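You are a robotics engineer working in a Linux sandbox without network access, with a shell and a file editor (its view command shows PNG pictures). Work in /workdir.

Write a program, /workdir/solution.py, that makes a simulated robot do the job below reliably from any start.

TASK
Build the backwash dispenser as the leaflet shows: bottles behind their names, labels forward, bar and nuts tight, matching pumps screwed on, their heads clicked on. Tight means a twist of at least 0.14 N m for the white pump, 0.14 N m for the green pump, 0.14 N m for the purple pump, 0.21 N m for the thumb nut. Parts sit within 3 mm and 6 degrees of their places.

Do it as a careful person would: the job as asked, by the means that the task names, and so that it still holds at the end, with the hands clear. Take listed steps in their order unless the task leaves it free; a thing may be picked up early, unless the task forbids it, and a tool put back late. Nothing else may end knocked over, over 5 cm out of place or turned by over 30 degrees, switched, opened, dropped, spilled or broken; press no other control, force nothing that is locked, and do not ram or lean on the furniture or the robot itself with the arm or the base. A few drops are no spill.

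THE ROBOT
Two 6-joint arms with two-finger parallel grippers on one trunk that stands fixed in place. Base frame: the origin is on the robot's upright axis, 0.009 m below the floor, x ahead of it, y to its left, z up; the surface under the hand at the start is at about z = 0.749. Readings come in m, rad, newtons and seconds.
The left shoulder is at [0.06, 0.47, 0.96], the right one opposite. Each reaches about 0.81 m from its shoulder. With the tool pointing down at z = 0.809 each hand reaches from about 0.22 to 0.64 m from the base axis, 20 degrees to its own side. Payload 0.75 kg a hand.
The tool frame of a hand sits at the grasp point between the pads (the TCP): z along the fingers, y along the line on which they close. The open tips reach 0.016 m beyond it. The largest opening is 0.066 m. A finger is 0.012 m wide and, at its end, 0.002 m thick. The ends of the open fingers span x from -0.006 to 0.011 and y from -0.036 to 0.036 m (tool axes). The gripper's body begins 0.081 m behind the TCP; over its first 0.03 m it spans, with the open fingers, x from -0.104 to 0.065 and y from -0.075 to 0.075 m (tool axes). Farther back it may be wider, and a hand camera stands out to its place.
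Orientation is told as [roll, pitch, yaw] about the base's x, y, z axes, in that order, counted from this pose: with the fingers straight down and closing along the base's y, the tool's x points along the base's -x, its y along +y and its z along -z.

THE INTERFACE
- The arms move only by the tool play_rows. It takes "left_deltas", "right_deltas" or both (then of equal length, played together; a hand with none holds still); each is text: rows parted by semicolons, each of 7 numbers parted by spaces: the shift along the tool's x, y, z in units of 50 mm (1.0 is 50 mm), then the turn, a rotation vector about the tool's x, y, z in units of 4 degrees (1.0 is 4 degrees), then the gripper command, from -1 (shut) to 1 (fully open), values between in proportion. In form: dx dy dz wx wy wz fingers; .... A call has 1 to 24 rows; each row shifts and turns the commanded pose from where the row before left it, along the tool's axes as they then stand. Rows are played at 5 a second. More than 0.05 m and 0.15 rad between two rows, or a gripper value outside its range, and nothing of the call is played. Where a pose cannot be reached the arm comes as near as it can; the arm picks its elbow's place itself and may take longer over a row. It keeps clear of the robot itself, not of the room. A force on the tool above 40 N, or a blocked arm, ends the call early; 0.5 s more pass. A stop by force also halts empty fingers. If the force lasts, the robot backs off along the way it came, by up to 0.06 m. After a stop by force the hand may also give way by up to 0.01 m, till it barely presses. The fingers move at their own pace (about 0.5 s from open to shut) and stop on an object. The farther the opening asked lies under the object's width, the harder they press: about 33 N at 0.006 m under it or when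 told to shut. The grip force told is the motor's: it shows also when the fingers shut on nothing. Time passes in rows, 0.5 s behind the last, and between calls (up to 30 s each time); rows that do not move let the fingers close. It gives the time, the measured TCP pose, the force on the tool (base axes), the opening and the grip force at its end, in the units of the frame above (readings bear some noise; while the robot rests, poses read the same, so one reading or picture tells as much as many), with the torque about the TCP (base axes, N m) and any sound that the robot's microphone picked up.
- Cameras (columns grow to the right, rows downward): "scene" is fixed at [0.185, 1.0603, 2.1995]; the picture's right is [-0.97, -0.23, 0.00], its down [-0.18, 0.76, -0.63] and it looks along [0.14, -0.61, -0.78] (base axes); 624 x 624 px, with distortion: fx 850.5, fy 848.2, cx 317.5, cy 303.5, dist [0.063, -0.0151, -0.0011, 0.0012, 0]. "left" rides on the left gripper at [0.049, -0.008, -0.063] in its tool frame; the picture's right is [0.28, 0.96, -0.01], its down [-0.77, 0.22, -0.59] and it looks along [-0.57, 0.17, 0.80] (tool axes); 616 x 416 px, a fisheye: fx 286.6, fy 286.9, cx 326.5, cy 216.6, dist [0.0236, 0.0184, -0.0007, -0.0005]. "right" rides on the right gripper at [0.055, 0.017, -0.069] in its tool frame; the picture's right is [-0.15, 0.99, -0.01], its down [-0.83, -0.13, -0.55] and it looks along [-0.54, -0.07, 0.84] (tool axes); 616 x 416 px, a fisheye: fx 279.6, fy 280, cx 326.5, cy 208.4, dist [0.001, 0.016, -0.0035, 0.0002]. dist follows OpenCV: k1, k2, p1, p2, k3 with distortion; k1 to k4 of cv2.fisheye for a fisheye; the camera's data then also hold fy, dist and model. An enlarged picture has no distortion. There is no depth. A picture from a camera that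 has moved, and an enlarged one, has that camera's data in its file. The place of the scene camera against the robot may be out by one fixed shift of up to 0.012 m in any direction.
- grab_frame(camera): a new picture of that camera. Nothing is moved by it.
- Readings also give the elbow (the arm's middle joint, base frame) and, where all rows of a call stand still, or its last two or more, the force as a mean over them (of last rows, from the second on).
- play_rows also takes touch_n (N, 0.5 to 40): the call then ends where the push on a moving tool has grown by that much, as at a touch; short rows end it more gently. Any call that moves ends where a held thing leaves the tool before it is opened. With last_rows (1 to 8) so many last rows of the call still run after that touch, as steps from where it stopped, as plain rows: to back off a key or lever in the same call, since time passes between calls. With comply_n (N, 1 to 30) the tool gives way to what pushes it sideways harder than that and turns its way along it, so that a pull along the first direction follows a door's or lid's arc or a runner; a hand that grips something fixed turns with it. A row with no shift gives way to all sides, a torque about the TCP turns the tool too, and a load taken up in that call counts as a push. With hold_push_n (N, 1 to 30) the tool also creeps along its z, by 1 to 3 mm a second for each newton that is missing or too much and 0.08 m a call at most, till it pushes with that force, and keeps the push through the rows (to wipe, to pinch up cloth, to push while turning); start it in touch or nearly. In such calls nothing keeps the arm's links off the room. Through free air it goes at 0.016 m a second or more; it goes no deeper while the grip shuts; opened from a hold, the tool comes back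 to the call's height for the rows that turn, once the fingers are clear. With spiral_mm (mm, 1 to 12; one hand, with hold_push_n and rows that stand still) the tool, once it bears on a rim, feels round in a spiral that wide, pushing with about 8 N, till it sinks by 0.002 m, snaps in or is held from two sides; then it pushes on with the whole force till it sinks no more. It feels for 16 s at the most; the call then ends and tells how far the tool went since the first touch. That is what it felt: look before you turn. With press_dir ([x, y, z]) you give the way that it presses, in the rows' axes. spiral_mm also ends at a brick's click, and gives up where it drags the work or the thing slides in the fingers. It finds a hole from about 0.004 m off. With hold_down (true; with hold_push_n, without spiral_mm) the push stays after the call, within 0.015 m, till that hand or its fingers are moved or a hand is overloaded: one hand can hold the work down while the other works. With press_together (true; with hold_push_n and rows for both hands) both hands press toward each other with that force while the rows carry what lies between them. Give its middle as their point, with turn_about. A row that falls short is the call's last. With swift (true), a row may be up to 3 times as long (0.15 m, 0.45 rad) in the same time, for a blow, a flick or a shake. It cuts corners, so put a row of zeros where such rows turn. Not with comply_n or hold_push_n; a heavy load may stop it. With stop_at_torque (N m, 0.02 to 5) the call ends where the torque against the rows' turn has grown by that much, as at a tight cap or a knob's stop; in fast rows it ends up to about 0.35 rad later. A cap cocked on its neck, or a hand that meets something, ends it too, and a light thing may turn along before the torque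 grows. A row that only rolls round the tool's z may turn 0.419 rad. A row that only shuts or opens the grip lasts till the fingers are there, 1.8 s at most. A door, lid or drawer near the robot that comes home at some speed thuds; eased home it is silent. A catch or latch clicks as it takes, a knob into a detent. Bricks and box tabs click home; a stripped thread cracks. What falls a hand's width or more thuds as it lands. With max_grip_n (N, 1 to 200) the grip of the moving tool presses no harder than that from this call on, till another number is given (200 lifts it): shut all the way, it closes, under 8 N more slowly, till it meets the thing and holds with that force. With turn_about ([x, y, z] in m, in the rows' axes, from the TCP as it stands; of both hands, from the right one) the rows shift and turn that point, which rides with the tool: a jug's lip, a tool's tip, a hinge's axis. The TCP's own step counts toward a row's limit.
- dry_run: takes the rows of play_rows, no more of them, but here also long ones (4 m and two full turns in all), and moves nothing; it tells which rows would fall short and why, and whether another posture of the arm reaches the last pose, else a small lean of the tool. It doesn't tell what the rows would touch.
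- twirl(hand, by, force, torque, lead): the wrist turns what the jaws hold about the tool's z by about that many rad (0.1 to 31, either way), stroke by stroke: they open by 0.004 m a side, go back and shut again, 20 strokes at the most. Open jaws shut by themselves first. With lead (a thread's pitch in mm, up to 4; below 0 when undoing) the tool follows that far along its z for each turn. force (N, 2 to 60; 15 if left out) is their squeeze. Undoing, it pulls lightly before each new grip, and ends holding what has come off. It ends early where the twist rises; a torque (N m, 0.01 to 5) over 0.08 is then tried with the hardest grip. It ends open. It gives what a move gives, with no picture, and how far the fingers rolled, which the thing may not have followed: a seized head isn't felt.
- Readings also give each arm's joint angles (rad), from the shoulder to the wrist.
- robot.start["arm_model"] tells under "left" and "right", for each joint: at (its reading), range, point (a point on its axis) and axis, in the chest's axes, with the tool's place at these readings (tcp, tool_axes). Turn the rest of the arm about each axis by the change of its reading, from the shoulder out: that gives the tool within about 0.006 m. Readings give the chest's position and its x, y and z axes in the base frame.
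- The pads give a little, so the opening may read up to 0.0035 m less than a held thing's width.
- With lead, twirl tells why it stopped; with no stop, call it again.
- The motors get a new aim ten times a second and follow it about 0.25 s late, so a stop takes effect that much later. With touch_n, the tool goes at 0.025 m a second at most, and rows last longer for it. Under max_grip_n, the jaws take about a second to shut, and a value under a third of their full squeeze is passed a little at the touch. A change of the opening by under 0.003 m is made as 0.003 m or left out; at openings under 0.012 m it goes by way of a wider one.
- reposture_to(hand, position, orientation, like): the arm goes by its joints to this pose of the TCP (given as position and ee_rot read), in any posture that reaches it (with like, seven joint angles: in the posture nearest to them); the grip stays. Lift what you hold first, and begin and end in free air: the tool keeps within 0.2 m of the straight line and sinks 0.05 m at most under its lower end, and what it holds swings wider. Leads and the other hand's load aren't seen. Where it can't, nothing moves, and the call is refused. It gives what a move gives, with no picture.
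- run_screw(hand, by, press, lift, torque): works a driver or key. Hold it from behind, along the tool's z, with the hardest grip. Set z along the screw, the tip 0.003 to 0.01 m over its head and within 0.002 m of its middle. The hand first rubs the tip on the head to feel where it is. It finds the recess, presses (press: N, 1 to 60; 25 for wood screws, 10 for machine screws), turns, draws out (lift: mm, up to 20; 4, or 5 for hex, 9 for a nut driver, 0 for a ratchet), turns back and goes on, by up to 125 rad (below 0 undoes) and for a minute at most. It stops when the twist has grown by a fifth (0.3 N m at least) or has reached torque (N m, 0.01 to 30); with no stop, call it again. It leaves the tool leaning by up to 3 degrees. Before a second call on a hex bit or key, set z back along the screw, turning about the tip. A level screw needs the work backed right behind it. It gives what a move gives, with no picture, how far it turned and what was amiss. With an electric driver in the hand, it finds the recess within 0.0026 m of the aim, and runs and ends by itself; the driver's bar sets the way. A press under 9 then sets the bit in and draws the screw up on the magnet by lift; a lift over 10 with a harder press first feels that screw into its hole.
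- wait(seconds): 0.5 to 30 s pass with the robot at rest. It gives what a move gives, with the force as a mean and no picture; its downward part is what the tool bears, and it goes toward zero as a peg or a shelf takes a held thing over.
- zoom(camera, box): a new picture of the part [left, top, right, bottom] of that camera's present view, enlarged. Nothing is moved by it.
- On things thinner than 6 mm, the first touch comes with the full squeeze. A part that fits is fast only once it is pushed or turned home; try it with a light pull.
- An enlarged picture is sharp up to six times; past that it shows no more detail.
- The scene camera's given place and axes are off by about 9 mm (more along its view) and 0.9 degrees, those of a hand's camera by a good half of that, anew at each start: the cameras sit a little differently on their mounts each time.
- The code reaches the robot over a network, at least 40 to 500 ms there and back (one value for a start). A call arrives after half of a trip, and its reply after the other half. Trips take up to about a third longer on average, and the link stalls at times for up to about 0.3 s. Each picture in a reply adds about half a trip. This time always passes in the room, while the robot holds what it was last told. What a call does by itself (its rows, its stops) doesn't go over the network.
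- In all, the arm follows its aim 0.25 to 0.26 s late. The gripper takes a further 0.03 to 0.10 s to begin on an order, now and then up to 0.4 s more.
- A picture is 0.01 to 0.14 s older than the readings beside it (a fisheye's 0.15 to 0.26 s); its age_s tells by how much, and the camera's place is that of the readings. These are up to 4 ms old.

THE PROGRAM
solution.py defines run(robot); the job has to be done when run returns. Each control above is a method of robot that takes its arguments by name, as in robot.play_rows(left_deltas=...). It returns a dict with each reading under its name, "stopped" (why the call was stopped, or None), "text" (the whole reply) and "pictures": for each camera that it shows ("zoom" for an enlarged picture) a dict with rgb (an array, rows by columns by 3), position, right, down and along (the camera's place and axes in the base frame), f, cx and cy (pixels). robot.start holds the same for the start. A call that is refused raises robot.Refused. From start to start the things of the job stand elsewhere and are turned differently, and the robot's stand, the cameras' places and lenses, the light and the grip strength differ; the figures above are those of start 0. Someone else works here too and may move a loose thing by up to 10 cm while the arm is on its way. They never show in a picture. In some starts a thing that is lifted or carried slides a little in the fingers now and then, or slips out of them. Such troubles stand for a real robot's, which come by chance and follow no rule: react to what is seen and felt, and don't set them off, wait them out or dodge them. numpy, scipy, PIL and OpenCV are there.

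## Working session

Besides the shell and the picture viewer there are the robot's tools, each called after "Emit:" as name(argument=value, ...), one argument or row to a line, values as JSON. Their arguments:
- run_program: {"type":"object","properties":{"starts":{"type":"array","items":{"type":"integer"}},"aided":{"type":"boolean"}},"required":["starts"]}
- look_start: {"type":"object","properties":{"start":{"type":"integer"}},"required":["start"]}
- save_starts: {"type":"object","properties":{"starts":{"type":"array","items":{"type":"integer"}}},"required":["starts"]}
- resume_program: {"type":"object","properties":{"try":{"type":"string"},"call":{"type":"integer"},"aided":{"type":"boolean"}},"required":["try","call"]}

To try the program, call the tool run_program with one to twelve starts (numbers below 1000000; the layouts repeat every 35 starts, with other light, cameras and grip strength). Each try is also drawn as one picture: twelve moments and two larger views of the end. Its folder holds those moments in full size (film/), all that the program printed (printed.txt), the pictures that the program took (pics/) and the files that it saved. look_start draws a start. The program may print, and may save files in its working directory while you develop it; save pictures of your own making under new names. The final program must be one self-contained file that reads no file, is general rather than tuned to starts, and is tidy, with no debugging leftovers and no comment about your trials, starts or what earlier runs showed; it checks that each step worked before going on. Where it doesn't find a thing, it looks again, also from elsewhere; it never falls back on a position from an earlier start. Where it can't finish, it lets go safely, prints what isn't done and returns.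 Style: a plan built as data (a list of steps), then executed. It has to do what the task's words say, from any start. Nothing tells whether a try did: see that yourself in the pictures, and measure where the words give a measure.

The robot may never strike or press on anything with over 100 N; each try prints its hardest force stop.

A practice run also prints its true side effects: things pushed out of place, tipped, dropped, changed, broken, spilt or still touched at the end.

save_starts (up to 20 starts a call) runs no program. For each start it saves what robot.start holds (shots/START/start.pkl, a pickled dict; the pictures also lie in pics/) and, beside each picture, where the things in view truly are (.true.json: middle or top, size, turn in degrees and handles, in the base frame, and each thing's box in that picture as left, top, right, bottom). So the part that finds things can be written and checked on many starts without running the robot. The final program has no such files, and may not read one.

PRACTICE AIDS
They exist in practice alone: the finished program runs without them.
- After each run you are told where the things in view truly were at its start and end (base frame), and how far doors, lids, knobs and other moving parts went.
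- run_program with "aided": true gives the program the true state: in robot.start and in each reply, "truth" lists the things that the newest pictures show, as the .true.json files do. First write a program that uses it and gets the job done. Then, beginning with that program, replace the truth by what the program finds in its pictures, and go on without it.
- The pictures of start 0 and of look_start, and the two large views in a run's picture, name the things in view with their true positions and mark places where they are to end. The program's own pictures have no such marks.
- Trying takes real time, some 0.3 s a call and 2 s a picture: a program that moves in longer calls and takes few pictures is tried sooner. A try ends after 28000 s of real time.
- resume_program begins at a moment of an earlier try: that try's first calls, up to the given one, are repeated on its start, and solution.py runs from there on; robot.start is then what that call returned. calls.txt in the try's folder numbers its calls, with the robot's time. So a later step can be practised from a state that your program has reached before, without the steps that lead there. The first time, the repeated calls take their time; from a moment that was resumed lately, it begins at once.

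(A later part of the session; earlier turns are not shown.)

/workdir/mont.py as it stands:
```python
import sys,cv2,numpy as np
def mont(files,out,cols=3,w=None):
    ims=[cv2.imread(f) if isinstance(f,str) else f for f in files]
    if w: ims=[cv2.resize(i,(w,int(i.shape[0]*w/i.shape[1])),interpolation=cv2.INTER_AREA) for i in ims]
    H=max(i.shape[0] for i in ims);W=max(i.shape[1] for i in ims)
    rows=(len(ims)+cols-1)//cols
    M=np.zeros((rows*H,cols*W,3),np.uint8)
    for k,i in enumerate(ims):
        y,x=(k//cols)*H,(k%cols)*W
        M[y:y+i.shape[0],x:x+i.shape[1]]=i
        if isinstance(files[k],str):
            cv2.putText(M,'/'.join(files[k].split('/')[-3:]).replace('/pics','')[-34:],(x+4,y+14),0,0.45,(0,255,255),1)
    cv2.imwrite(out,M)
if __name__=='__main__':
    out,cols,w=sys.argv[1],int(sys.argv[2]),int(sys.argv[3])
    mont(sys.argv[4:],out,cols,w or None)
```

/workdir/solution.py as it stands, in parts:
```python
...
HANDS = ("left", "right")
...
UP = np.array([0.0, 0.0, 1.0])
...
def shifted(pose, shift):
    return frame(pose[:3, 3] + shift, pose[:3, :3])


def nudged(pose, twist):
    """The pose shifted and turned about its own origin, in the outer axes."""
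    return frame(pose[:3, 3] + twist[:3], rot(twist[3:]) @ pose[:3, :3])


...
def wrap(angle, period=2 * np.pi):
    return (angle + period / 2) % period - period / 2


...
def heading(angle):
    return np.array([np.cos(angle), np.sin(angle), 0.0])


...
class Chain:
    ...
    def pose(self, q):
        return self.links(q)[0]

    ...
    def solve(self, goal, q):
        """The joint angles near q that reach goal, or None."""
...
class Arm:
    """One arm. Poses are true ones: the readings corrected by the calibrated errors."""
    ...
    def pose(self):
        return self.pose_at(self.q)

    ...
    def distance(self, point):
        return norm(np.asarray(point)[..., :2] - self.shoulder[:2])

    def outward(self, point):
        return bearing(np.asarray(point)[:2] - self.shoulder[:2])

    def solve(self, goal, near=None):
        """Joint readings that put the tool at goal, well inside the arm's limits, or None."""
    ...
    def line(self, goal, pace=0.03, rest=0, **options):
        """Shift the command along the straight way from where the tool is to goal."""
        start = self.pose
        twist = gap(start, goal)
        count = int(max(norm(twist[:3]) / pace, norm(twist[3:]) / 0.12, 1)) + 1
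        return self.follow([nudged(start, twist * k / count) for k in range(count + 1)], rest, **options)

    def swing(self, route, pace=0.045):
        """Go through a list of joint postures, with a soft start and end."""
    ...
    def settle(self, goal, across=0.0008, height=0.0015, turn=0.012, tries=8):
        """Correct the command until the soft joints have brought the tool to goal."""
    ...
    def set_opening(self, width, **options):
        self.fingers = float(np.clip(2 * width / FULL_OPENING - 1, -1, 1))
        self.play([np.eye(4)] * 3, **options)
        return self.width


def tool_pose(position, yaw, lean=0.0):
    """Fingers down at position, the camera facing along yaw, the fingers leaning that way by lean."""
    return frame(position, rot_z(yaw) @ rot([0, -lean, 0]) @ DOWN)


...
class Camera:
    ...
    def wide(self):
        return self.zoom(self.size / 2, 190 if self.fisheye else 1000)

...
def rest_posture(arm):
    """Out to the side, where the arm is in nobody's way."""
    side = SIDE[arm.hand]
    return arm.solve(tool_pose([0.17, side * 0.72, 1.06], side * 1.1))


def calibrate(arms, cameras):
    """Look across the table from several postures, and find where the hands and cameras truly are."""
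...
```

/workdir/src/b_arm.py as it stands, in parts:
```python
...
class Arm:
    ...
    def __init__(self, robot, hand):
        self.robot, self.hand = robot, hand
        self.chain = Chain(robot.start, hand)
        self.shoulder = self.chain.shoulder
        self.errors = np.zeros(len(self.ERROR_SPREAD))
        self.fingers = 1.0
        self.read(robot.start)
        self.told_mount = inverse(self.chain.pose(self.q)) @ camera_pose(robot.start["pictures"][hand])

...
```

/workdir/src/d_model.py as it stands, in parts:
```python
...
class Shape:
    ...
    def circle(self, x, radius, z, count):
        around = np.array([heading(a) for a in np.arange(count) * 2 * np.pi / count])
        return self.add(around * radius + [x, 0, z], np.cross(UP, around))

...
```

```bash
cd /workdir; cat src/c_calib.py src/d_model.py; cat exp/shapefit.py; cat /tmp/n.py
```

```text
# ---------------------------------------------------------------- calibration

def feature_tracks(views):
    """Points seen in several views: the view, track number and pixel of each sighting."""
    sift, matcher = cv2.SIFT_create(1100, contrastThreshold=0.02, enable_precise_upscale=True), cv2.BFMatcher()
    pixels, marks = [], []
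    for view in views:
        grey = cv2.cvtColor(view.rgb, cv2.COLOR_RGB2GRAY)
        grey = cv2.convertScaleAbs(grey, alpha=230 / max(np.percentile(grey, 97), 40))
        keys, descriptors = sift.detectAndCompute(grey, None)
        pixels.append(np.array([key.pt for key in keys]).reshape(-1, 2))
        marks.append(descriptors)
    first = np.cumsum([0] + [len(p) for p in pixels])
    links = [np.zeros((0, 2), int)]
    for i, a in enumerate(views):
        for j, b in enumerate(views[:i]):
            if min(len(pixels[i]), len(pixels[j])) < 20 or norm(a.eye - b.eye) < 0.01:
                continue
            pairs = np.array([(m.queryIdx, m.trainIdx) for m, other in matcher.knnMatch(marks[i], marks[j], 2)
                              if m.distance < 0.72 * other.distance], int).reshape(-1, 2)
            pairs = pairs[norm(pixels[i][pairs[:, 0]] - pixels[j][pairs[:, 1]]) > 4]  # not the fingers
            across = np.cross(a.rays(pixels[i][pairs[:, 0]]), b.rays(pixels[j][pairs[:, 1]]))
            pairs = pairs[np.abs(across @ unit(a.eye - b.eye)) < 0.25]
            if len(pairs) < 16:
                continue
            _, good = cv2.findEssentialMat((pixels[i][pairs[:, 0]] - a.centre) / a.f,
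                                           (pixels[j][pairs[:, 1]] - b.centre) / b.f,
                                           np.eye(3), cv2.RANSAC, 0.999, 0.8 / min(a.f, b.f))
            if good is not None and good.sum() >= 14:
                links.append(pairs[good.ravel() > 0] + [first[i], first[j]])
    links = np.vstack(links)
    graph = sparse.coo_matrix((np.ones(len(links)), links.T), (first[-1], first[-1]))
    return np.repeat(np.arange(len(views)), np.diff(first)), connected_components(graph, False)[1], np.vstack(pixels)


def summed(index, values, count):
    total = np.zeros((count,) + values.shape[1:])
    np.add.at(total, index, values)
    return total


def error_effect(view):
    """How the errors of a view's arm or camera shift and turn that view."""
    arm = view.camera.arm
    if not arm:
        return np.eye(6)
    _, points, axes = arm.chain.links(view.q + arm.errors[:6])
    joints = np.vstack([np.cross(axes, view.eye - points).T, axes.T])
    foot = np.eye(6)
    foot[:3, 3:] = -skew(view.eye - points[0])
    return np.hstack([joints, np.kron(np.eye(2), view.tool[:3, :3]), foot[:, :5]])


def adjust_bundle(views):
    """Set the errors of the arms and cameras so that all views agree.

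    Gives the points seen, the count of good sightings in each view and their median error in pixels.
    """
    seen_in, track, pixel = feature_tracks(views)
    owners = list(dict.fromkeys(view.camera.arm or view.camera for view in views))
    first = np.cumsum([0] + [len(owner.errors) for owner in owners])
    count = len(views)
    spread = np.concatenate([owner.ERROR_SPREAD for owner in owners] + [[0.00015] * 3 + [0.0005] * 3] * count)
    state = np.concatenate([owner.errors for owner in owners] + [np.zeros(6 * count)])
    focal, centre = np.array([v.f for v in views]), np.array([v.centre for v in views])
    keep, points = np.ones(len(track), bool), None
    for scale in (20, 8, 3, 1.2, 0.6, 0.4):
        keep &= np.bincount(track, keep)[track] >= 3
        if keep.sum() < 200:
            raise Failed("the cameras see too little in common")
        seen_in, pixel = seen_in[keep], pixel[keep]
        kept, track = np.unique(track[keep], return_inverse=True)
        xy = (pixel - centre[seen_in]) / focal[seen_in, None]
        points = None if points is None else points[kept]
        for _ in range(4):
            poses = np.array([nudged(v.pose, j) for v, j in zip(views, state[first[-1]:].reshape(-1, 6))])[seen_in]
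            eye, axes = poses[:, :3, 3], poses[:, :3, :3]
            if points is None:
                rays = unit(np.einsum("nij,nj->ni", axes, np.c_[xy, np.ones(len(xy))]))
                off_ray = np.eye(3) * 1.002 - rays[:, :, None] * rays[:, None]
                pull = summed(track, off_ray @ (eye + 0.4 * rays)[..., None], len(kept))
                points = np.linalg.solve(summed(track, off_ray, len(kept)), pull)[..., 0]
            reach = points[track] - eye
            local = np.einsum("nji,nj->ni", axes, reach)
            depth = np.maximum(local[:, 2:], 0.05)
            error = (local[:, :2] / depth - xy) * focal[seen_in, None]
            weight = 1 / (0.7 * np.hypot(scale, norm(error)))
            by_local = np.concatenate([np.broadcast_to(np.eye(2), (len(xy), 2, 2)), -xy[..., None]], 2)
            by_point = (by_local * (focal[seen_in] * weight / depth[:, 0])[:, None, None]) @ axes.transpose(0, 2, 1)
            by_view = np.concatenate([-by_point, by_point @ skew(reach)], 2)
            point_t, view_t = by_point.transpose(0, 2, 1), by_view.transpose(0, 2, 1)
            residual = (error * weight[:, None])[..., None]
            point_cov = np.linalg.inv(summed(track, point_t @ by_point, len(kept)) + 30 * np.eye(3))
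            point_slope = summed(track, point_t @ residual, len(kept))
            blocks, shape = (track, np.searchsorted(seen_in, np.arange(count + 1))), (6 * count, 3 * len(kept))
            mixed = sparse.bsr_matrix((view_t @ by_point, *blocks), shape)
            reduced = sparse.bsr_matrix((view_t @ by_point @ point_cov[track], *blocks), shape)
            normal = sparse.block_diag(list(summed(seen_in, view_t @ by_view, count))) - reduced @ mixed.T
            slope = summed(seen_in, view_t @ residual, count).ravel() - reduced @ point_slope.ravel()
            effect = np.hstack([np.zeros((6 * count, first[-1])), np.eye(6 * count)])
            for i, view in enumerate(views):
                k = owners.index(view.camera.arm or view.camera)
                effect[6 * i:6 * i + 6, first[k]:first[k + 1]] = error_effect(view)
            effect *= spread
            step = -np.linalg.solve(effect.T @ (normal @ effect) + np.eye(len(state)), effect.T @ slope + state / spread)
            state = state + step * spread
            points = points - (point_cov @ (point_slope + (mixed.T @ (effect @ step)).reshape(-1, 3, 1)))[..., 0]
            for k, owner in enumerate(owners):
                owner.errors = state[first[k]:first[k + 1]]
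            for view in views:
                view.place()
        keep = norm(error) < 3 * scale
    return points[np.bincount(track, keep) >= 4], np.bincount(seen_in, keep, count), np.median(norm(error))


# ahead, to the arm's own side, height, lean, roll about the camera's axis
CALIBRATION_STOPS = [(0.36, 0.36, 1.06, 0.25, 0.0), (0.47, 0.30, 1.00, 0.15, -0.85), (0.50, 0.14, 1.04, 0.55, -1.0),
                     (0.44, 0.10, 0.98, 0.0, 0.0), (0.44, 0.0, 0.98, 0.55, 0.0), (0.33, 0.05, 0.98, 0.15, 0.85),
                     (0.47, 0.16, 1.08, 0.4, 1.1), (0.47, 0.27, 1.02, 0.8, 0.3)]
TABLE_AHEAD = np.array([0.72, 0.0, 0.85])


def rest_posture(arm):
    """Out to the side, where the arm is in nobody's way."""
    side = SIDE[arm.hand]
    return arm.solve(tool_pose([0.17, side * 0.72, 1.06], side * 1.1))


def calibrate(arms, cameras):
    """Look across the table from several postures, and find where the hands and cameras truly are."""
    views = []
    arms["right"].swing([rest_posture(arms["right"])])
    for hand, arm in arms.items():
        for ahead, aside, height, lean, roll in CALIBRATION_STOPS:
            place = np.array([ahead, SIDE[hand] * aside, height])
            pose = tool_pose(place, bearing(TABLE_AHEAD - place), lean)
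            posture = arm.solve(pose @ frame(axes=rot(np.array([-0.57, 0, 0.82]) * roll * SIDE[hand])))
            if posture is not None and arm.swing([posture]):
                views.append(cameras[hand].wide())
        arm.swing([rest_posture(arm)])
    views.append(cameras["scene"].wide())
    points, sightings, error = adjust_bundle(views)
    middle = np.median(points, axis=0)
    views.append(cameras["scene"].look(points[norm(points - middle) < 0.22]))
    return adjust_bundle(views), views


# ---------------------------------------------------------------- shapes and edge fitting

class Shape:
    """The edges and solids of a thing at its nominal size, in its own frame. Built from millimetres."""

    def __init__(self):
        self.points, self.tangents, self.radii = np.zeros((0, 3)), np.zeros((0, 3)), np.zeros(0)
        self.boxes, self.rods = [], []

    def add(self, points, tangents, radius=0.0):
        self.points = np.vstack([self.points, points / 1000])
        self.tangents = np.vstack([self.tangents, np.broadcast_to(unit(tangents), points.shape)])
        self.radii = np.append(self.radii, np.full(len(points), radius / 1000))
        return self

    def line(self, a, b, count, radius=0.0):
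        a, b = np.array(a, float), np.array(b, float)
        return self.add(a + (b - a) * (np.arange(count)[:, None] + 0.7) / (count + 0.4), b - a, radius)

    def rectangle(self, x, half_x, half_y, z, spacing, corner=0.0):
        for side in (-1, 1):
            self.line([x - half_x + corner, side * half_y, z], [x + half_x - corner, side * half_y, z],
                      round(2 * half_x / spacing))
            self.line([x + side * half_x, corner - half_y, z], [x + side * half_x, half_y - corner, z],
                      round(2 * half_y / spacing))
        return self

    def circle(self, x, radius, z, count):
        around = np.array([heading(a) for a in np.arange(count) * 2 * np.pi / count])
        return self.add(around * radius + [x, 0, z], np.cross(UP, around))

    def box(self, low, high):
        self.boxes.append((np.array(low) / 1000, np.array(high) / 1000))
        return self

    def rod(self, x, radius, bottom, top, count=0):
        """An upright cylinder, with count points on each side of its outline."""
        self.rods.append(np.array([x, radius, bottom, top]) / 1000)
        return self.line([x, 0, bottom], [x, 0, top], count, radius).line([x, 0, bottom], [x, 0, top], count, -radius)

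    def edges(self, eye):
        towards = (eye - self.points) * [1, 1, 0]
        sine = np.minimum(np.abs(self.radii) / np.maximum(norm(towards), 1e-6), 1)[:, None]
        towards = unit(towards)
        return self.points + np.abs(self.radii[:, None]) * sine * towards \
            + self.radii[:, None] * np.sqrt(1 - sine ** 2) * np.cross(UP, towards)

    def hides(self, points, eye, grow):
        """Which points have one of the solids, grown by grow, between them and eye."""
        way = eye - points
        way[np.abs(way) < 1e-9] = 1e-9
        hidden = np.zeros(len(points), bool)
        for low, high in self.boxes:
            a, b = (low - grow - points) / way, (high + grow - points) / way
            hidden |= np.maximum(np.minimum(a, b).max(1), 0) < np.minimum(np.maximum(a, b).min(1), 1)
        flat = np.sum(way[:, :2] ** 2, 1)
        for x, radius, bottom, top in self.rods:
            off = points[:, :2] - [x, 0]
            nearest = -np.sum(off * way[:, :2], 1) / flat
            half = np.sqrt(np.maximum(nearest ** 2 - (np.sum(off ** 2, 1) - (radius + grow) ** 2) / flat, 0))
            a, b = (bottom - grow - points[:, 2]) / way[:, 2], (top + grow - points[:, 2]) / way[:, 2]
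            hidden |= np.maximum(np.maximum(nearest - half, np.minimum(a, b)), 0) \
                < np.minimum(np.minimum(nearest + half, np.maximum(a, b)), 1)
        return hidden

    def distance(self, points):
        """How far each point is from the nearest solid."""
        outside = [np.maximum(low - points, points - high) for low, high in self.boxes]
        outside += [np.stack([norm(points[:, :2] - [x, 0]) - radius, bottom - points[:, 2], points[:, 2] - top], 1)
                    for x, radius, bottom, top in self.rods]
        return np.min([norm(np.maximum(d, 0)) for d in outside], axis=0)


def sample(image, pixels):
    pixels = np.asarray(pixels, np.float32)
    flat = pixels.reshape(len(pixels), -1, 2)
    values = cv2.remap(image, flat, None, cv2.INTER_LINEAR, borderMode=cv2.BORDER_REPLICATE)
    return values.reshape(pixels.shape[:-1] + image.shape[2:])


def log_image(rgb, blur=0.8):
    return np.log(cv2.GaussianBlur(rgb.astype(np.float32), (0, 0), blur) + 20)


def edge_profiles(image, pixels, normals, reach):
    """The strength of the edge across each normal, at whole pixels from -reach to reach."""
    offsets = np.arange(-reach - 1, reach + 2)
    along = normals[:, ::-1] * [1, -1]
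    grid = pixels[:, None, None] + normals[:, None, None] * offsets[:, None, None] \
        + along[:, None, None] * np.array([-1.5, 0, 1.5])[:, None]
    profile = sample(image, grid).mean(2)
    return norm(profile[:, 2:] - profile[:, :-2]) / 2


def nearest_edges(image, pixels, normals, reach):
    """How far along each normal the likeliest edge lies, and how clear it is (0 to 1)."""
    strength = edge_profiles(image, pixels, normals, reach + 1)
    before, middle, after = strength[:, :-2], strength[:, 1:-1], strength[:, 2:]
    offsets = np.arange(-reach, reach + 1)
    merit = np.sqrt(middle) * ((middle >= before) & (middle > after)) * np.exp(-(offsets / (reach + 1)) ** 2)
    at = np.arange(len(pixels)), merit.argmax(1)
    fine = 0.5 * (after[at] - before[at]) / np.maximum(2 * middle[at] - before[at] - after[at], 1e-6)
    clear = middle[at] ** 2 / (middle[at] ** 2 + 0.035 ** 2) * (merit[at] > 0)
    return offsets[at[1]] + np.clip(fine, -0.5, 0.5), clear
exec(''.join(open(f'/workdir/src/{n}.py').read() for n in('a_base','b_arm','c_calib','d_model')))
import pickle,sys; sys.path.insert(0,'/workdir')
from mont import mont
np.set_printoptions(precision=2,suppress=True,linewidth=200)
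def mkview(d):
    v=View.__new__(View); v.__dict__.update(d); v.eye=v.pose[:3,3]; v.L=log_image(v.rgb); return v
def geom(fn,p,v,s):
    sh=fn(p); T=frame(np.array([p['x'],p['y'],p['z']])/1000,rot_z(np.radians(p['yaw']))); eye=apply(inverse(T),v.eye)/s
    P=sh.edges(eye); a=v.project(apply(T,P*s)); t=unit(v.project(apply(T,(P+sh.tangents*1e-4)*s))-a)
    return a,t[:,::-1]*[1,-1],~sh.hides(P,eye,-.0006)&v.inside(a)
def fit(fn,p,free,views,s,reaches=(14,10,7,5,3,3,2)):
    for reach in reaches:
        A=[];B=[]
        for v in views:
            a,n,ok=geom(fn,p,v,s); d,c=nearest_edges(v.L,a,n,reach); w=np.sqrt(c*ok/(1+(d/reach*3)**2))
            A.append(np.array([((geom(fn,p|{k:p[k]+1e-4},v,s)[0]-a)*n).sum(1)/1e-4*w for k in free]).T);B.append(d*w)
        A=np.vstack(A);B=np.concatenate(B); x=np.linalg.solve(A.T@A+np.eye(len(free)),A.T@B)
        for k,d in zip(free,x): p[k]+=d
    print({k:round(float(x),2) for k,x in p.items()}); return p
def draw(fn,p,views,s):
    ims=[]
    for v in views:
        im=(255*(v.rgb[...,::-1]/255.)**.75).astype(np.uint8).copy(); a,n,ok=geom(fn,p,v,s)
        for x in a[ok]: cv2.circle(im,tuple((x*16).astype(int)),20,(0,0,255),-1,cv2.LINE_AA,4)
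        ims.append(im)
    return ims
exec(open('exp/shapefit.py').read())
out,P,E,T=pickle.load(open('runs/008_start7/geo.pkl','rb')); V=[mkview(v) for n,v in out]; s=1.0225
def base(p):
    S=Shape().rectangle(0,p['hx'],p['hy'],p['top'],6.1).box([-p['hx'],-p['hy'],0],[p['hx'],p['hy'],p['top']]).rectangle(0,p['px'],p['py'],p['pt'],10.1)
    for k in(-1,0,1): S.rectangle(k*p['pitch'],p['pk'],p['pk'],p['top'],5)
    for k in(-1,1): S.rod(k*p['post'],p['pr'],p['pt'],p['ph'],10).rod(k*p['post'],p['sr'],p['ph'],p['sh'],5).circle(k*p['post'],p['pr']-.3,p['ph'],14).circle(k*p['post'],p['sr']-.3,p['sh'],8)
    return S
def bottle(p):
    S=Shape().box([-25,-25,0],[25,25,p['sh']]).rectangle(0,p['h'],p['h'],p['sh'],5.2,5).rectangle(0,p['h'],p['h'],1,5.2,5).rod(0,p['nr'],p['nb'],p['top'],6).circle(0,p['ri'],p['top'],30).circle(0,p['ro'],p['top'],30)
    for a in(-1,1):
        for b in(-1,1):
            for r in(-4,4): S.line([a*(p['w']-4),b*(p['w']-4),3],[a*(p['w']-4),b*(p['w']-4),p['sh']-3],8,r)
    return S
def pump(p):
    return Shape().rod(0,p['r'],0,p['h'],6).circle(0,p['r'],0,30).circle(0,p['rt'],p['h'],30).rod(0,p['r2'],p['h'],p['h2'],4).circle(0,p['r2'],p['h2'],20).rod(0,p['r3'],p['h2'],p['h3'],4).circle(0,p['r3']-.3,p['h3'],14).circle(0,p['r3'],p['h2'],14)
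def head(p):
    S=Shape().rod(0,p['r'],p['h0'],p['h']).circle(0,p['r'],p['h']-1,36).rod(0,p['r2'],0,p['h0'],5).circle(0,p['r2'],0,30)
    for a in(-1,1): S.line([14,a*p['w'],p['sz']],[29,a*p['w'],p['sz']],8)
    return S
def nut(p): return Shape().rod(0,p['r'],0,p['h'],4).circle(0,p['rt'],p['h'],30).circle(0,p['r'],0.5,30).circle(0,p['ri'],p['h'],14)
ims=[]
p=dict(x=420,y=29,z=736,yaw=-90,hx=110,hy=35,top=32,px=155,py=42,pt=8,pitch=68,pk=27.5,post=134,pr=7,ph=103,sr=3,sh=121)
vs=[V[i] for i in(0,1,2,3,5,6,9,10,11,27,28,29,31,32,33,35,36)]; fit(base,p,[k for k in p if k!='z'],vs,s); ims+=draw(base,p,[V[5],V[29]],s)
p=dict(x=386,y=329,z=736,yaw=-81,h=25.5,w=26,sh=90,nr=12,nb=96,top=118,ri=10,ro=12); fit(bottle,p,[k for k in p if k!='z'],V[12:15],s); ims+=draw(bottle,p,[V[13]],s)
p=dict(x=463,y=-324,z=838,yaw=0,r=16,rt=15.5,h=18,r2=6.5,h2=26,r3=3.5,h3=35); fit(pump,p,list(p),V[38:42],s,(25,18,12,8,5,3)); ims+=draw(pump,p,[V[40]],s)
p=dict(x=245-10.5,y=-303-3.4,z=736,yaw=18,r=12.5,h0=15,h=21,r2=10,w=3,sz=17)
for i in(46,):
    print(V[i].on_level(np.array([[260,460],[340,130]]),.757))
c=V[46].on_level(np.array([[260,460],[345,130]]),.757); p.update(x=c[0,0]*1e3,y=c[0,1]*1e3,yaw=np.degrees(bearing(c[1]-c[0])))
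fit(head,p,[k for k in p if k!='z'],V[46:49],s,(25,18,12,8,5,3)); ims+=draw(head,p,[V[48]],s)
p=dict(x=327,y=-268,z=736,yaw=0,r=13.5,rt=13,h=14,ri=3); fit(nut,p,[k for k in p if k!='z'],V[49:52],s); ims+=draw(nut,p,[V[50]],s)
mont(ims,'v/a.png',3)
```

View /workdir/start0/pics/000_scene.png

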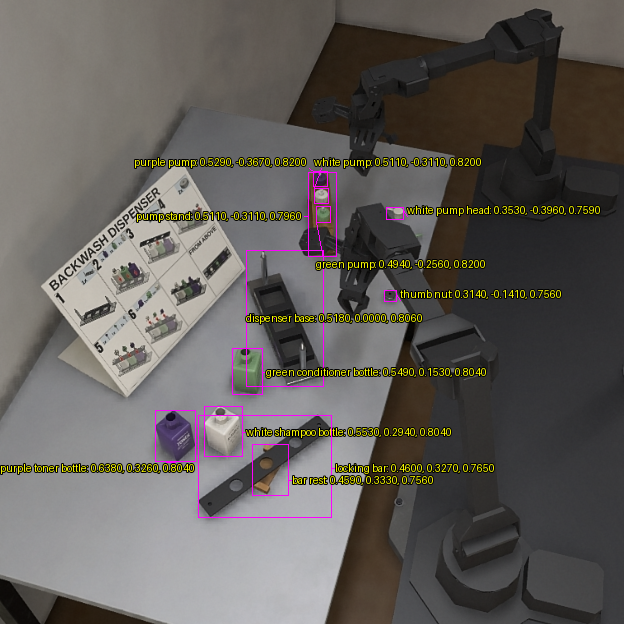

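```bash
cd /workdir; cat tools_truth.py; tail -60 solution.py; python3 -c "
import json,glob
print(glob.glob('shots/0/*'),glob.glob('shots/0/pics/*'))
d=json.load(open(glob.glob('shots/0/pics/*scene*.true.json')[0])); print(json.dumps(d)[:5000])"
```

```text
import json,glob
def truth(s):
    out={}
    for c in ('scene','right','left'):
        for t in json.load(open(f'/workdir/shots/{s}/pics/000_{c}.true.json'))['things']:
            out[(t['name'],tuple(t['centre']))]=t
    return list(out.values())
if __name__=='__main__':
    import collections
    by=collections.defaultdict(list)
    for s in range(35):
        for t in truth(s): by[t['name']].append((s,t))
    for n in ['dispenser base','locking bar','pump stand','white shampoo bottle']:
        print(n)
        for s,t in by[n]: print(s,t['centre'],t['size'],t['yaw'],t['tilt'],t['foot_top_z'])
    print(by.keys())
    import numpy as np
    for n,l in by.items():
        c=np.array([t['centre'] for s,t in l]); z=np.array([t['size'] for s,t in l])
        print(n,len(l),c.min(0),c.max(0),z.min(0),z.max(0),set(t['tilt'] for s,t in l))
# ahead, to the arm's own side, height, lean, roll about the camera's axis
CALIBRATION_STOPS = [(0.36, 0.36, 1.06, 0.25, 0.0), (0.47, 0.30, 1.00, 0.15, -0.85), (0.50, 0.14, 1.04, 0.55, -1.0),
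                     (0.44, 0.10, 0.98, 0.0, 0.0), (0.46, -0.04, 1.00, 0.6, 0.2), (0.33, 0.05, 0.98, 0.15, 0.85),
                     (0.47, 0.16, 1.08, 0.4, 1.1), (0.40, 0.30, 0.97, 0.85, 0.3)]
TABLE_AHEAD = np.array([0.72, 0.0, 0.85])


def rest_posture(arm):
    """Out to the side, where the arm is in nobody's way."""
    side = SIDE[arm.hand]
    return arm.solve(tool_pose([0.17, side * 0.72, 1.06], side * 1.1))


def calibrate(arms, cameras):
    """Look across the table from several postures, and find where the hands and cameras truly are."""
    views = []
    arms["right"].swing([rest_posture(arms["right"])])
    for hand, arm in arms.items():
        for ahead, aside, height, lean, roll in CALIBRATION_STOPS:
            place = np.array([ahead, SIDE[hand] * aside, height])
            pose = tool_pose(place, bearing(TABLE_AHEAD - place), lean)
            posture = arm.solve(pose @ frame(axes=rot(np.array([-0.57, 0, 0.82]) * roll * SIDE[hand])))
            if posture is not None and arm.swing([posture]):
                views.append(cameras[hand].wide())
        arm.swing([rest_posture(arm)])
    views.append(cameras["scene"].wide())
    points, sightings, error = adjust_bundle(views)
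    middle = np.median(points, axis=0)
    views.append(cameras["scene"].look(points[norm(points - middle) < 0.22]))
    return adjust_bundle(views), views
import pickle
np.set_printoptions(precision=1,suppress=True,linewidth=200)
def sight_pose(arm,target,dist,yaw,slant,a=.3):
    R=tool_pose([0,0,0],yaw,slant-a)[:3,:3]; eye=target-dist*(heading(yaw)*np.sin(slant)-UP*np.cos(slant))
    return frame(eye-R@arm.mount[:3,3],R)
def run(robot):
    arms={h:Arm(robot,h) for h in HANDS}; cams={h:Camera(robot,h,arms.get(h)) for h in HANDS+('scene',)}
    (P,c,e),views=calibrate(arms,cams); print(c,e,cams['scene'].errors*1e3,*[a.errors*1e3 for a in arms.values()],sep='\n')
    T=robot.start['truth']; T=T['things'] if isinstance(T,dict) else T
    T={t['name']:t for t in T}; out=[]
    def keep(n,v): out.append((n,dict(rgb=v.rgb,f=v.f,centre=v.centre,pose=v.pose,tool=getattr(v,'tool',None),opening=getattr(v,'opening',0))))
    ball=np.vstack([np.eye(3),-np.eye(3)])
    for h,names in(('left',['dispenser base','green conditioner bottle','white shampoo bottle','locking bar']),('right',['dispenser base','green pump','pump stand','purple pump head','thumb nut'])):
        a=arms[h]
        for n in names:
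            t=T[n]; c=np.array(t['centre']); r=max(t['size'])*.6+.004; yaw=a.outward(c)
            if n=='green pump': c[2]+=.035; r=.035
            for dy,sl in((0,.15),(-.7,.6),(0,1.0),(.7,.6)):
                for d in np.arange(.14 if r<.1 else .22,.4,.02):
                    G=sight_pose(a,c,d,yaw+dy,sl); q=a.solve(G)
                    if q is not None and G[2,3]>.91: break
                else: continue
                a.swing([q]); keep(n,cams[h].look(c+r*ball))
                if n=='dispenser base':
                    for k in(-1,0,1): keep(n,cams[h].look(c+heading(np.radians(t['yaw']))*k*.1+.075*ball))
        a.swing([a.solve(tool_pose([.35,SIDE[h]*.55,.93],0,-.3))])
        for w in(.066,.03,.0,.066):
            a.set_opening(w); keep('fingers '+h,cams[h].wide()); print(a.width*1e3,a.reply[h+'_grasp_force'])
        a.swing([rest_posture(a)])
    pickle.dump((out,P,{h:a.errors for h,a in arms.items()},T),open('geo.pkl','wb'))
['shots/0/start.pkl', 'shots/0/pics'] ['shots/0/pics/000_scene.png', 'shots/0/pics/000_left.json', 'shots/0/pics/000_left.png', 'shots/0/pics/000_scene.json', 'shots/0/pics/000_scene.true.json', 'shots/0/pics/000_right.true.json', 'shots/0/pics/000_right.png', 'shots/0/pics/000_left.true.json', 'shots/0/pics/000_right.json']
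{"time_s": 0.0, "things": [{"name": "dispenser base", "centre": [0.518, 0.0, 0.806], "size": [0.29, 0.079, 0.113], "yaw": 124.0, "tilt": 0, "foot_top_z": [0.749, 0.863], "box": [246, 250, 323, 386]}, {"name": "white shampoo bottle", "centre": [0.553, 0.294, 0.804], "size": [0.049, 0.049, 0.111], "yaw": -109.0, "tilt": 0, "foot_top_z": [0.749, 0.86], "box": [204, 406, 242, 456]}, {"name": "green conditioner bottle", "centre": [0.549, 0.153, 0.804], "size": [0.049, 0.049, 0.111], "yaw": -88.0, "tilt": 0, "foot_top_z": [0.749, 0.86], "box": [232, 348, 262, 394]}, {"name": "purple toner bottle", "centre": [0.638, 0.326, 0.804], "size": [0.049, 0.049, 0.111], "yaw": -117.0, "tilt": 0, "foot_top_z": [0.749, 0.86], "box": [155, 410, 195, 461]}, {"name": "locking bar", "centre": [0.46, 0.327, 0.765], "size": [0.285, 0.039, 0.006], "yaw": 54.0, "tilt": 0, "foot_top_z": [0.762, 0.768], "box": [198, 415, 331, 517]}, {"name": "white pump", "centre": [0.511, -0.311, 0.82], "size": [0.03, 0.03, 0.112], "yaw": -93.0, "tilt": 0, "foot_top_z": [0.764, 0.876], "box": [314, 188, 328, 203]}, {"name": "white pump head", "centre": [0.353, -0.396, 0.759], "size": [0.023, 0.044, 0.02], "yaw": 76.0, "tilt": 0, "foot_top_z": [0.749, 0.769], "box": [386, 207, 403, 219]}, {"name": "green pump", "centre": [0.494, -0.256, 0.82], "size": [0.03, 0.03, 0.112], "yaw": -64.0, "tilt": 0, "foot_top_z": [0.764, 0.876], "box": [316, 206, 330, 222]}, {"name": "green pump head", "centre": [0.293, -0.324, 0.759], "size": [0.023, 0.044, 0.02], "yaw": -60.0, "tilt": 0, "foot_top_z": [0.749, 0.769]}, {"name": "purple pump", "centre": [0.529, -0.367, 0.82], "size": [0.03, 0.03, 0.112], "yaw": -136.0, "tilt": 0, "foot_top_z": [0.764, 0.876], "box": [313, 171, 327, 186]}, {"name": "purple pump head", "centre": [0.4, -0.267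, 0.759], "size": [0.023, 0.044, 0.02], "yaw": 116.0, "tilt": 0, "foot_top_z": [0.749, 0.769]}, {"name": "thumb nut", "centre": [0.314, -0.141, 0.756], "size": [0.025, 0.025, 0.013], "yaw": -51.0, "tilt": 0, "foot_top_z": [0.749, 0.762], "box": [384, 290, 396, 301]}, {"name": "thumb nut", "centre": [0.299, -0.248, 0.756], "size": [0.025, 0.025, 0.013], "yaw": 93.0, "tilt": 0, "foot_top_z": [0.749, 0.762]}, {"name": "pump stand", "centre": [0.511, -0.311, 0.796], "size": [0.178, 0.056, 0.094], "yaw": -73.0, "tilt": 0, "foot_top_z": [0.749, 0.843], "box": [308, 172, 336, 256]}, {"name": "bar rest", "centre": [0.459, 0.333, 0.756], "size": [0.087, 0.052, 0.013], "yaw": -104.0, "tilt": 0, "foot_top_z": [0.749, 0.762], "box": [252, 444, 288, 495]}]}
```

```bash
cd /workdir; mkdir -p dev cache
cat > dev/common.py <<'EOF'


import pickle,os,re,time
np.set_printoptions(precision=1,suppress=True,linewidth=200)
def start_no(): return int(re.search(r'start(\d+)',os.getcwd()).group(1))
def setup(robot):
    arms={h:Arm(robot,h) for h in HANDS}; cams={h:Camera(robot,h,arms.get(h)) for h in HANDS+('scene',)}
    f='/workdir/cache/cal%d.pkl'%start_no()
    if os.path.exists(f):
        E=pickle.load(open(f,'rb'))
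        for h in HANDS: arms[h].errors=E[h]; arms[h].told_mount=E[h+'m']
        cams['scene'].errors=E['scene']
        if robot.start['t']<.5:
            for h in ('right','left'): arms[h].swing([rest_posture(arms[h])])
    else:
        (P,c,e),views=calibrate(arms,cams); print('calib',c,e)
        pickle.dump({h:arms[h].errors for h in HANDS}|{h+'m':arms[h].told_mount for h in HANDS}|{'scene':cams['scene'].errors},open(f,'wb'))
    return arms,cams
TR={}
def truth(robot,cam='scene'):
    T=robot.grab_frame(camera=cam)['truth']; T=T['things'] if isinstance(T,dict) else T
    seen=set()
    for t in T:
        n=t['name']
        if n in seen: n+='2'
        seen.add(n); TR[n]=t
    return TR
def show(robot,*names,cam='scene'):
    T=truth(robot,cam)
    for n in names: t=T[n]; print('   T',n,t['centre'],t['yaw'],t['tilt'],t['foot_top_z'])
def rep(a,tag=''):
    r=a.reply; txt=r['text']
    print(tag,'t%.0f'%r['t'],a.pose[:3,3]*1e3,'F',a.force,'M',np.array(r[a.hand+'_wrist_torque'])*100,'w%.1f'%(a.width*1e3),'g',r[a.hand+'_grasp_force'],r['stopped'],r.get('sound',''))
EOF
cat > build.sh <<'EOF'
#!/bin/bash
# usage: build.sh [dev files...]
cd /workdir; cat src/[a-z]_*.py "$@" > solution.py; python3 -m py_compile solution.py && wc -l solution.py
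EOF
chmod +x build.sh
cat > dev/e1.py <<'EOF'
def run(robot):
    arms,cams=setup(robot); T=truth(robot); b=T['dispenser base']; s=b['size'][0]/.31; z=b['foot_top_z'][0]
    c=np.array(b['centre'][:2]+[z]); yaw=np.radians(b['yaw']); a=arms['right']
    show(robot,'dispenser base')
    # grip the divider nearest the right arm
    k=min((-1,1),key=lambda k:a.distance(c+k*heading(yaw)))
    p=c+k*heading(yaw)*.0375*s+UP*.028
    for y in sorted([yaw+np.pi/2,yaw-np.pi/2],key=lambda y:abs(wrap(y-a.outward(p)))):
        break
    for lean in np.arange(0,1,.05):
        G=tool_pose(p,y,lean)
        if a.solve(shifted(G,UP*.07)) is not None: break
    print('lean',lean)
    a.set_opening(.045)
    a.swing([a.solve(tool_pose([.35,-.2,1.0],y,lean)),a.solve(shifted(G,UP*.14-.05*heading(y))),a.solve(shifted(G,UP*.05))]); rep(a,'above')
    print(a.settle(shifted(G,UP*.035))); rep(a,'settled'); print(G[:3,3]*1e3)
    a.line(G,pace=.008); rep(a,'down'); print(a.settle(G)); rep(a)
    a.set_opening(0); rep(a,'grip'); print(a.reply['text'])
    cams['right'].wide()
    for i in range(4):
        a.line(shifted(a.pose,UP*.012),pace=.006,rest=2); rep(a,'lift'); show(robot,'dispenser base')
    a.line(shifted(a.pose,-UP*.044),pace=.006,rest=2); rep(a,'lower'); show(robot,'dispenser base')
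    for i in range(4):
        a.line(shifted(a.pose,[0,-.02,0]),pace=.008,rest=2); rep(a,'drag'); show(robot,'dispenser base')
    for i in range(4):
        a.line(nudged(a.pose,np.array([0,0,0,0,0,.17])),pace=.008,rest=2); rep(a,'turn'); show(robot,'dispenser base')
    a.set_opening(.045); a.line(shifted(a.pose,UP*.06)); show(robot,'dispenser base')
EOF
./build.sh dev/common.py dev/e1.py
```

```text
683 solution.py
```

Emit:
run_program(
  starts=[7],
  aided=true,
)

```text
start 7: the program ran to its end; ended at 134 s after 90 calls; force stops 0; side effects: none; picture: runs/009_start7/film.png
truly, at the start (base frame, m): dispenser base middle [0.42, 0.029, 0.798], turned -90.0 degrees; white shampoo bottle middle [0.528, 0.204, 0.796], turned 97.0 degrees; green conditioner bottle middle [0.386, 0.329, 0.796], turned -81.0 degrees; purple toner bottle middle [0.461, 0.355, 0.796], turned -110.0 degrees; locking bar middle [0.253, 0.357, 0.752], turned -58.0 degrees; white pump middle [0.452, -0.387, 0.813], turned -32.0 degrees; white pump head middle [0.259, -0.364, 0.747], turned -110.0 degrees; green pump middle [0.463, -0.324, 0.813], turned 37.0 degrees; green pump head middle [0.358, -0.178, 0.747], turned 103.0 degrees; purple pump middle [0.473, -0.262, 0.813], turned -100.0 degrees; purple pump head middle [0.245, -0.303, 0.747], turned -72.0 degrees; thumb nut middle [0.283, -0.135, 0.743], turned -134.0 degrees; thumb nut middle [0.327, -0.268, 0.743], turned 124.0 degrees; pump stand middle [0.463, -0.324, 0.787], turned -100.0 degrees
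truly, at the end (base frame, m): dispenser base middle [0.405, -0.047, 0.798], turned -84.0 degrees; white shampoo bottle middle [0.528, 0.204, 0.796], turned 97.0 degrees; green conditioner bottle middle [0.386, 0.329, 0.796], turned -81.0 degrees; purple toner bottle middle [0.461, 0.355, 0.796], turned -110.0 degrees; locking bar middle [0.253, 0.357, 0.752], turned -58.0 degrees; white pump middle [0.452, -0.387, 0.813], turned -32.0 degrees; white pump head middle [0.259, -0.364, 0.747], turned -110.0 degrees; green pump middle [0.463, -0.324, 0.813], turned 37.0 degrees; green pump head middle [0.359, -0.194, 0.747], turned 50.0 degrees; purple pump middle [0.473, -0.262, 0.813], turned -100.0 degrees; purple pump head middle [0.245, -0.303, 0.747], turned -72.0 degrees; thumb nut middle [0.283, -0.135, 0.743], turned -134.0 degrees; thumb nut middle [0.327, -0.268, 0.743], turned 124.0 degrees; pump stand middle [0.463, -0.324, 0.787], turned -100.0 degrees; leaflet middle [0.693, -0.095, 0.872], turned -97.0 degrees
right_contact_force: [5.9, 5.9, 7.1]
right_mean force: [8.08, 8.79, 7.71]
right_wrist_torque: [0.3, -0.16, 0.04]
right_gripper_width: 0.0218
right_grasp_force: 31.1
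right_joint angles: [0.92, 1.115, 0.0, 0.707, -0.038, 1.333, 0.881]
right_elbow: [0.239, -0.2351, 1.0381]
right joints allow a turn about the tool's z of: [2.094, -3.84]
chest position: [-0.0002, 0.0, 0.9602]
chest axes: [[1.0, 0.0, 0.0002], [0.0, 1.0, 0.0001], [-0.0002, -0.0001, 1.0]]
lift t106 [420.   -9.9 763.2] F [10.6 12.1 -3. ] M [ 44. -37.   7.] w21.8 g 31.2 None 
   T dispenser base [0.42, 0.029, 0.798] -90.0 0 [0.736, 0.86]
lift t108 [415.1 -12.9 763.6] F [  1.1   1.  -11.5] M [ 55. -26. -16.] w21.8 g 30.6 None 
   T dispenser base [0.416, 0.025, 0.798] -91.0 0 [0.736, 0.86]
lift t110 [411.6 -16.1 764.1] F [  1.8   2.2 -15.3] M [ 48. -32. -19.] w21.8 g 30.5 None 
   T dispenser base [0.412, 0.022, 0.798] -91.0 0 [0.736, 0.86]
lift t112 [408.6 -19.3 764.7] F [  0.6   0.5 -19.3] M [ 46. -25. -20.] w22.2 g 30.4 None 
   T dispenser base [0.409, 0.019, 0.798] -91.0 0 [0.736, 0.86]
lower t116 [413.5 -16.  763.7] F [-14.2 -19.6   8.9] M [-20.  30.  -9.] w21.8 g 30.8 None 
   T dispenser base [0.412, 0.022, 0.798] -91.0 0 [0.736, 0.86]
drag t117 [413.  -17.1 763.4] F [14.7 27.   0.4] M [-68.  20. -21.] w21.8 g 31.3 None 
   T dispenser base [0.412, 0.022, 0.798] -91.0 0 [0.736, 0.86]
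drag t119 [407.5 -30.5 763.4] F [12.5 29.8 -2.5] M [  1.   0. -26.] w21.8 g 30.7 None 
   T dispenser base [0.407, 0.008, 0.798] -90.0 0 [0.736, 0.86]
drag t121 [404.6 -46.6 763.4] F [ 8.2 29.  -2.5] M [ 13.   0. -19.] w21.8 g 30.9 None 
   T dispenser base [0.404, -0.008, 0.798] -90.0 0 [0.736, 0.86]
drag t123 [403.7 -66.3 763.3] F [ 6.5 28.6 -3.7] M [17. -8. -8.] w21.8 g 31.2 None 
   T dispenser base [0.403, -0.027, 0.798] -89.0 0 [0.736, 0.86]
turn t125 [407.2 -74.2 763.3] F [-2.6 12.3 -3.3] M [ 16. -15. -59.] w23.0 g 30.3 None 
   T dispenser base [0.405, -0.036, 0.798] -87.0 0 [0.736, 0.86]
turn t127 [409.4 -77.2 763.5] F [-2.2 10.6 -4.2] M [ -5.  13. -75.] w25.4 g 31.1 None 
   T dispenser base [0.405, -0.04, 0.798] -87.0 0 [0.736, 0.86]
turn t129 [411.6 -78.9 763.8] F [-1.6 10.8 -3.9] M [   5.  -14. -116.] w28.1 g 30.5 None 
   T dispenser base [0.405, -0.041, 0.798] -86.0 0 [0.736, 0.86]
turn t130 [413.8 -82.  764.1] F [-6.   2.  -3.8] M [  51.  -30. -146.] w31.6 g 31.0 None 
   T dispenser base [0.406, -0.045, 0.798] -84.0 0 [0.736, 0.86]
   T dispenser base [0.405, -0.047, 0.798] -84.0 0 [0.736, 0.86]
```

```bash
cd /workdir; cat > /tmp/o.py <<'EOF'
import sys; sys.path.insert(0,'/workdir')
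import pickle,cv2,numpy as np
from tools_truth import truth
from mont import mont
ims=[];R=.004
for s in range(35):
    p=pickle.load(open(f'shots/{s}/start.pkl','rb'))['pictures']['scene']; T=truth(s)
    z=[t for t in T if t['name']=='dispenser base'][0]['foot_top_z'][0]
    X,Y=np.meshgrid(np.arange(.85,.1,-R),np.arange(.6,-.6,-R),indexing='ij')
    P=np.stack([X,Y,0*X+z],-1).reshape(-1,3)-p['position']; A=np.array([p['right'],p['down'],p['along']])
    uv=cv2.projectPoints(P@A.T,np.zeros(3),np.zeros(3),np.array([[p['f'],0,p['cx']],[0,p['fy'],p['cy']],[0,0,1]]),np.array(p['dist']))[0].reshape(X.shape+(2,)).astype(np.float32)
    im=cv2.remap(p['rgb'][...,::-1].copy(),uv,None,cv2.INTER_LINEAR); im=(255*(im/255.)**.7).astype(np.uint8)
    px=lambda x,y:(int((.6-y)/R),int((.85-x)/R))
    for y in(.47,-.47): cv2.circle(im,px(.06,y),int(.57/R),(0,255,255),1)
    for x in(.2,.3): cv2.line(im,px(x,.05),px(x,-.05),(0,0,255),1)
    for t in T:
        a=np.radians(t['yaw']); c=np.array(t['centre'][:2]); u=np.array([np.cos(a),np.sin(a)])*t['size'][0]/2; v=np.array([-np.sin(a),np.cos(a)])*t['size'][1]/2
        cv2.polylines(im,[np.array([px(*(c+i*u+j*v)) for i,j in((1,1),(1,-1),(-1,-1),(-1,1))])],True,(255,0,255),1)
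    cv2.putText(im,str(s),(2,16),0,.6,(0,255,0),2); ims.append(im)
mont(ims,'v/a.png',6,300)
EOF
python3 /tmp/o.py
```

```text
(no output)
```

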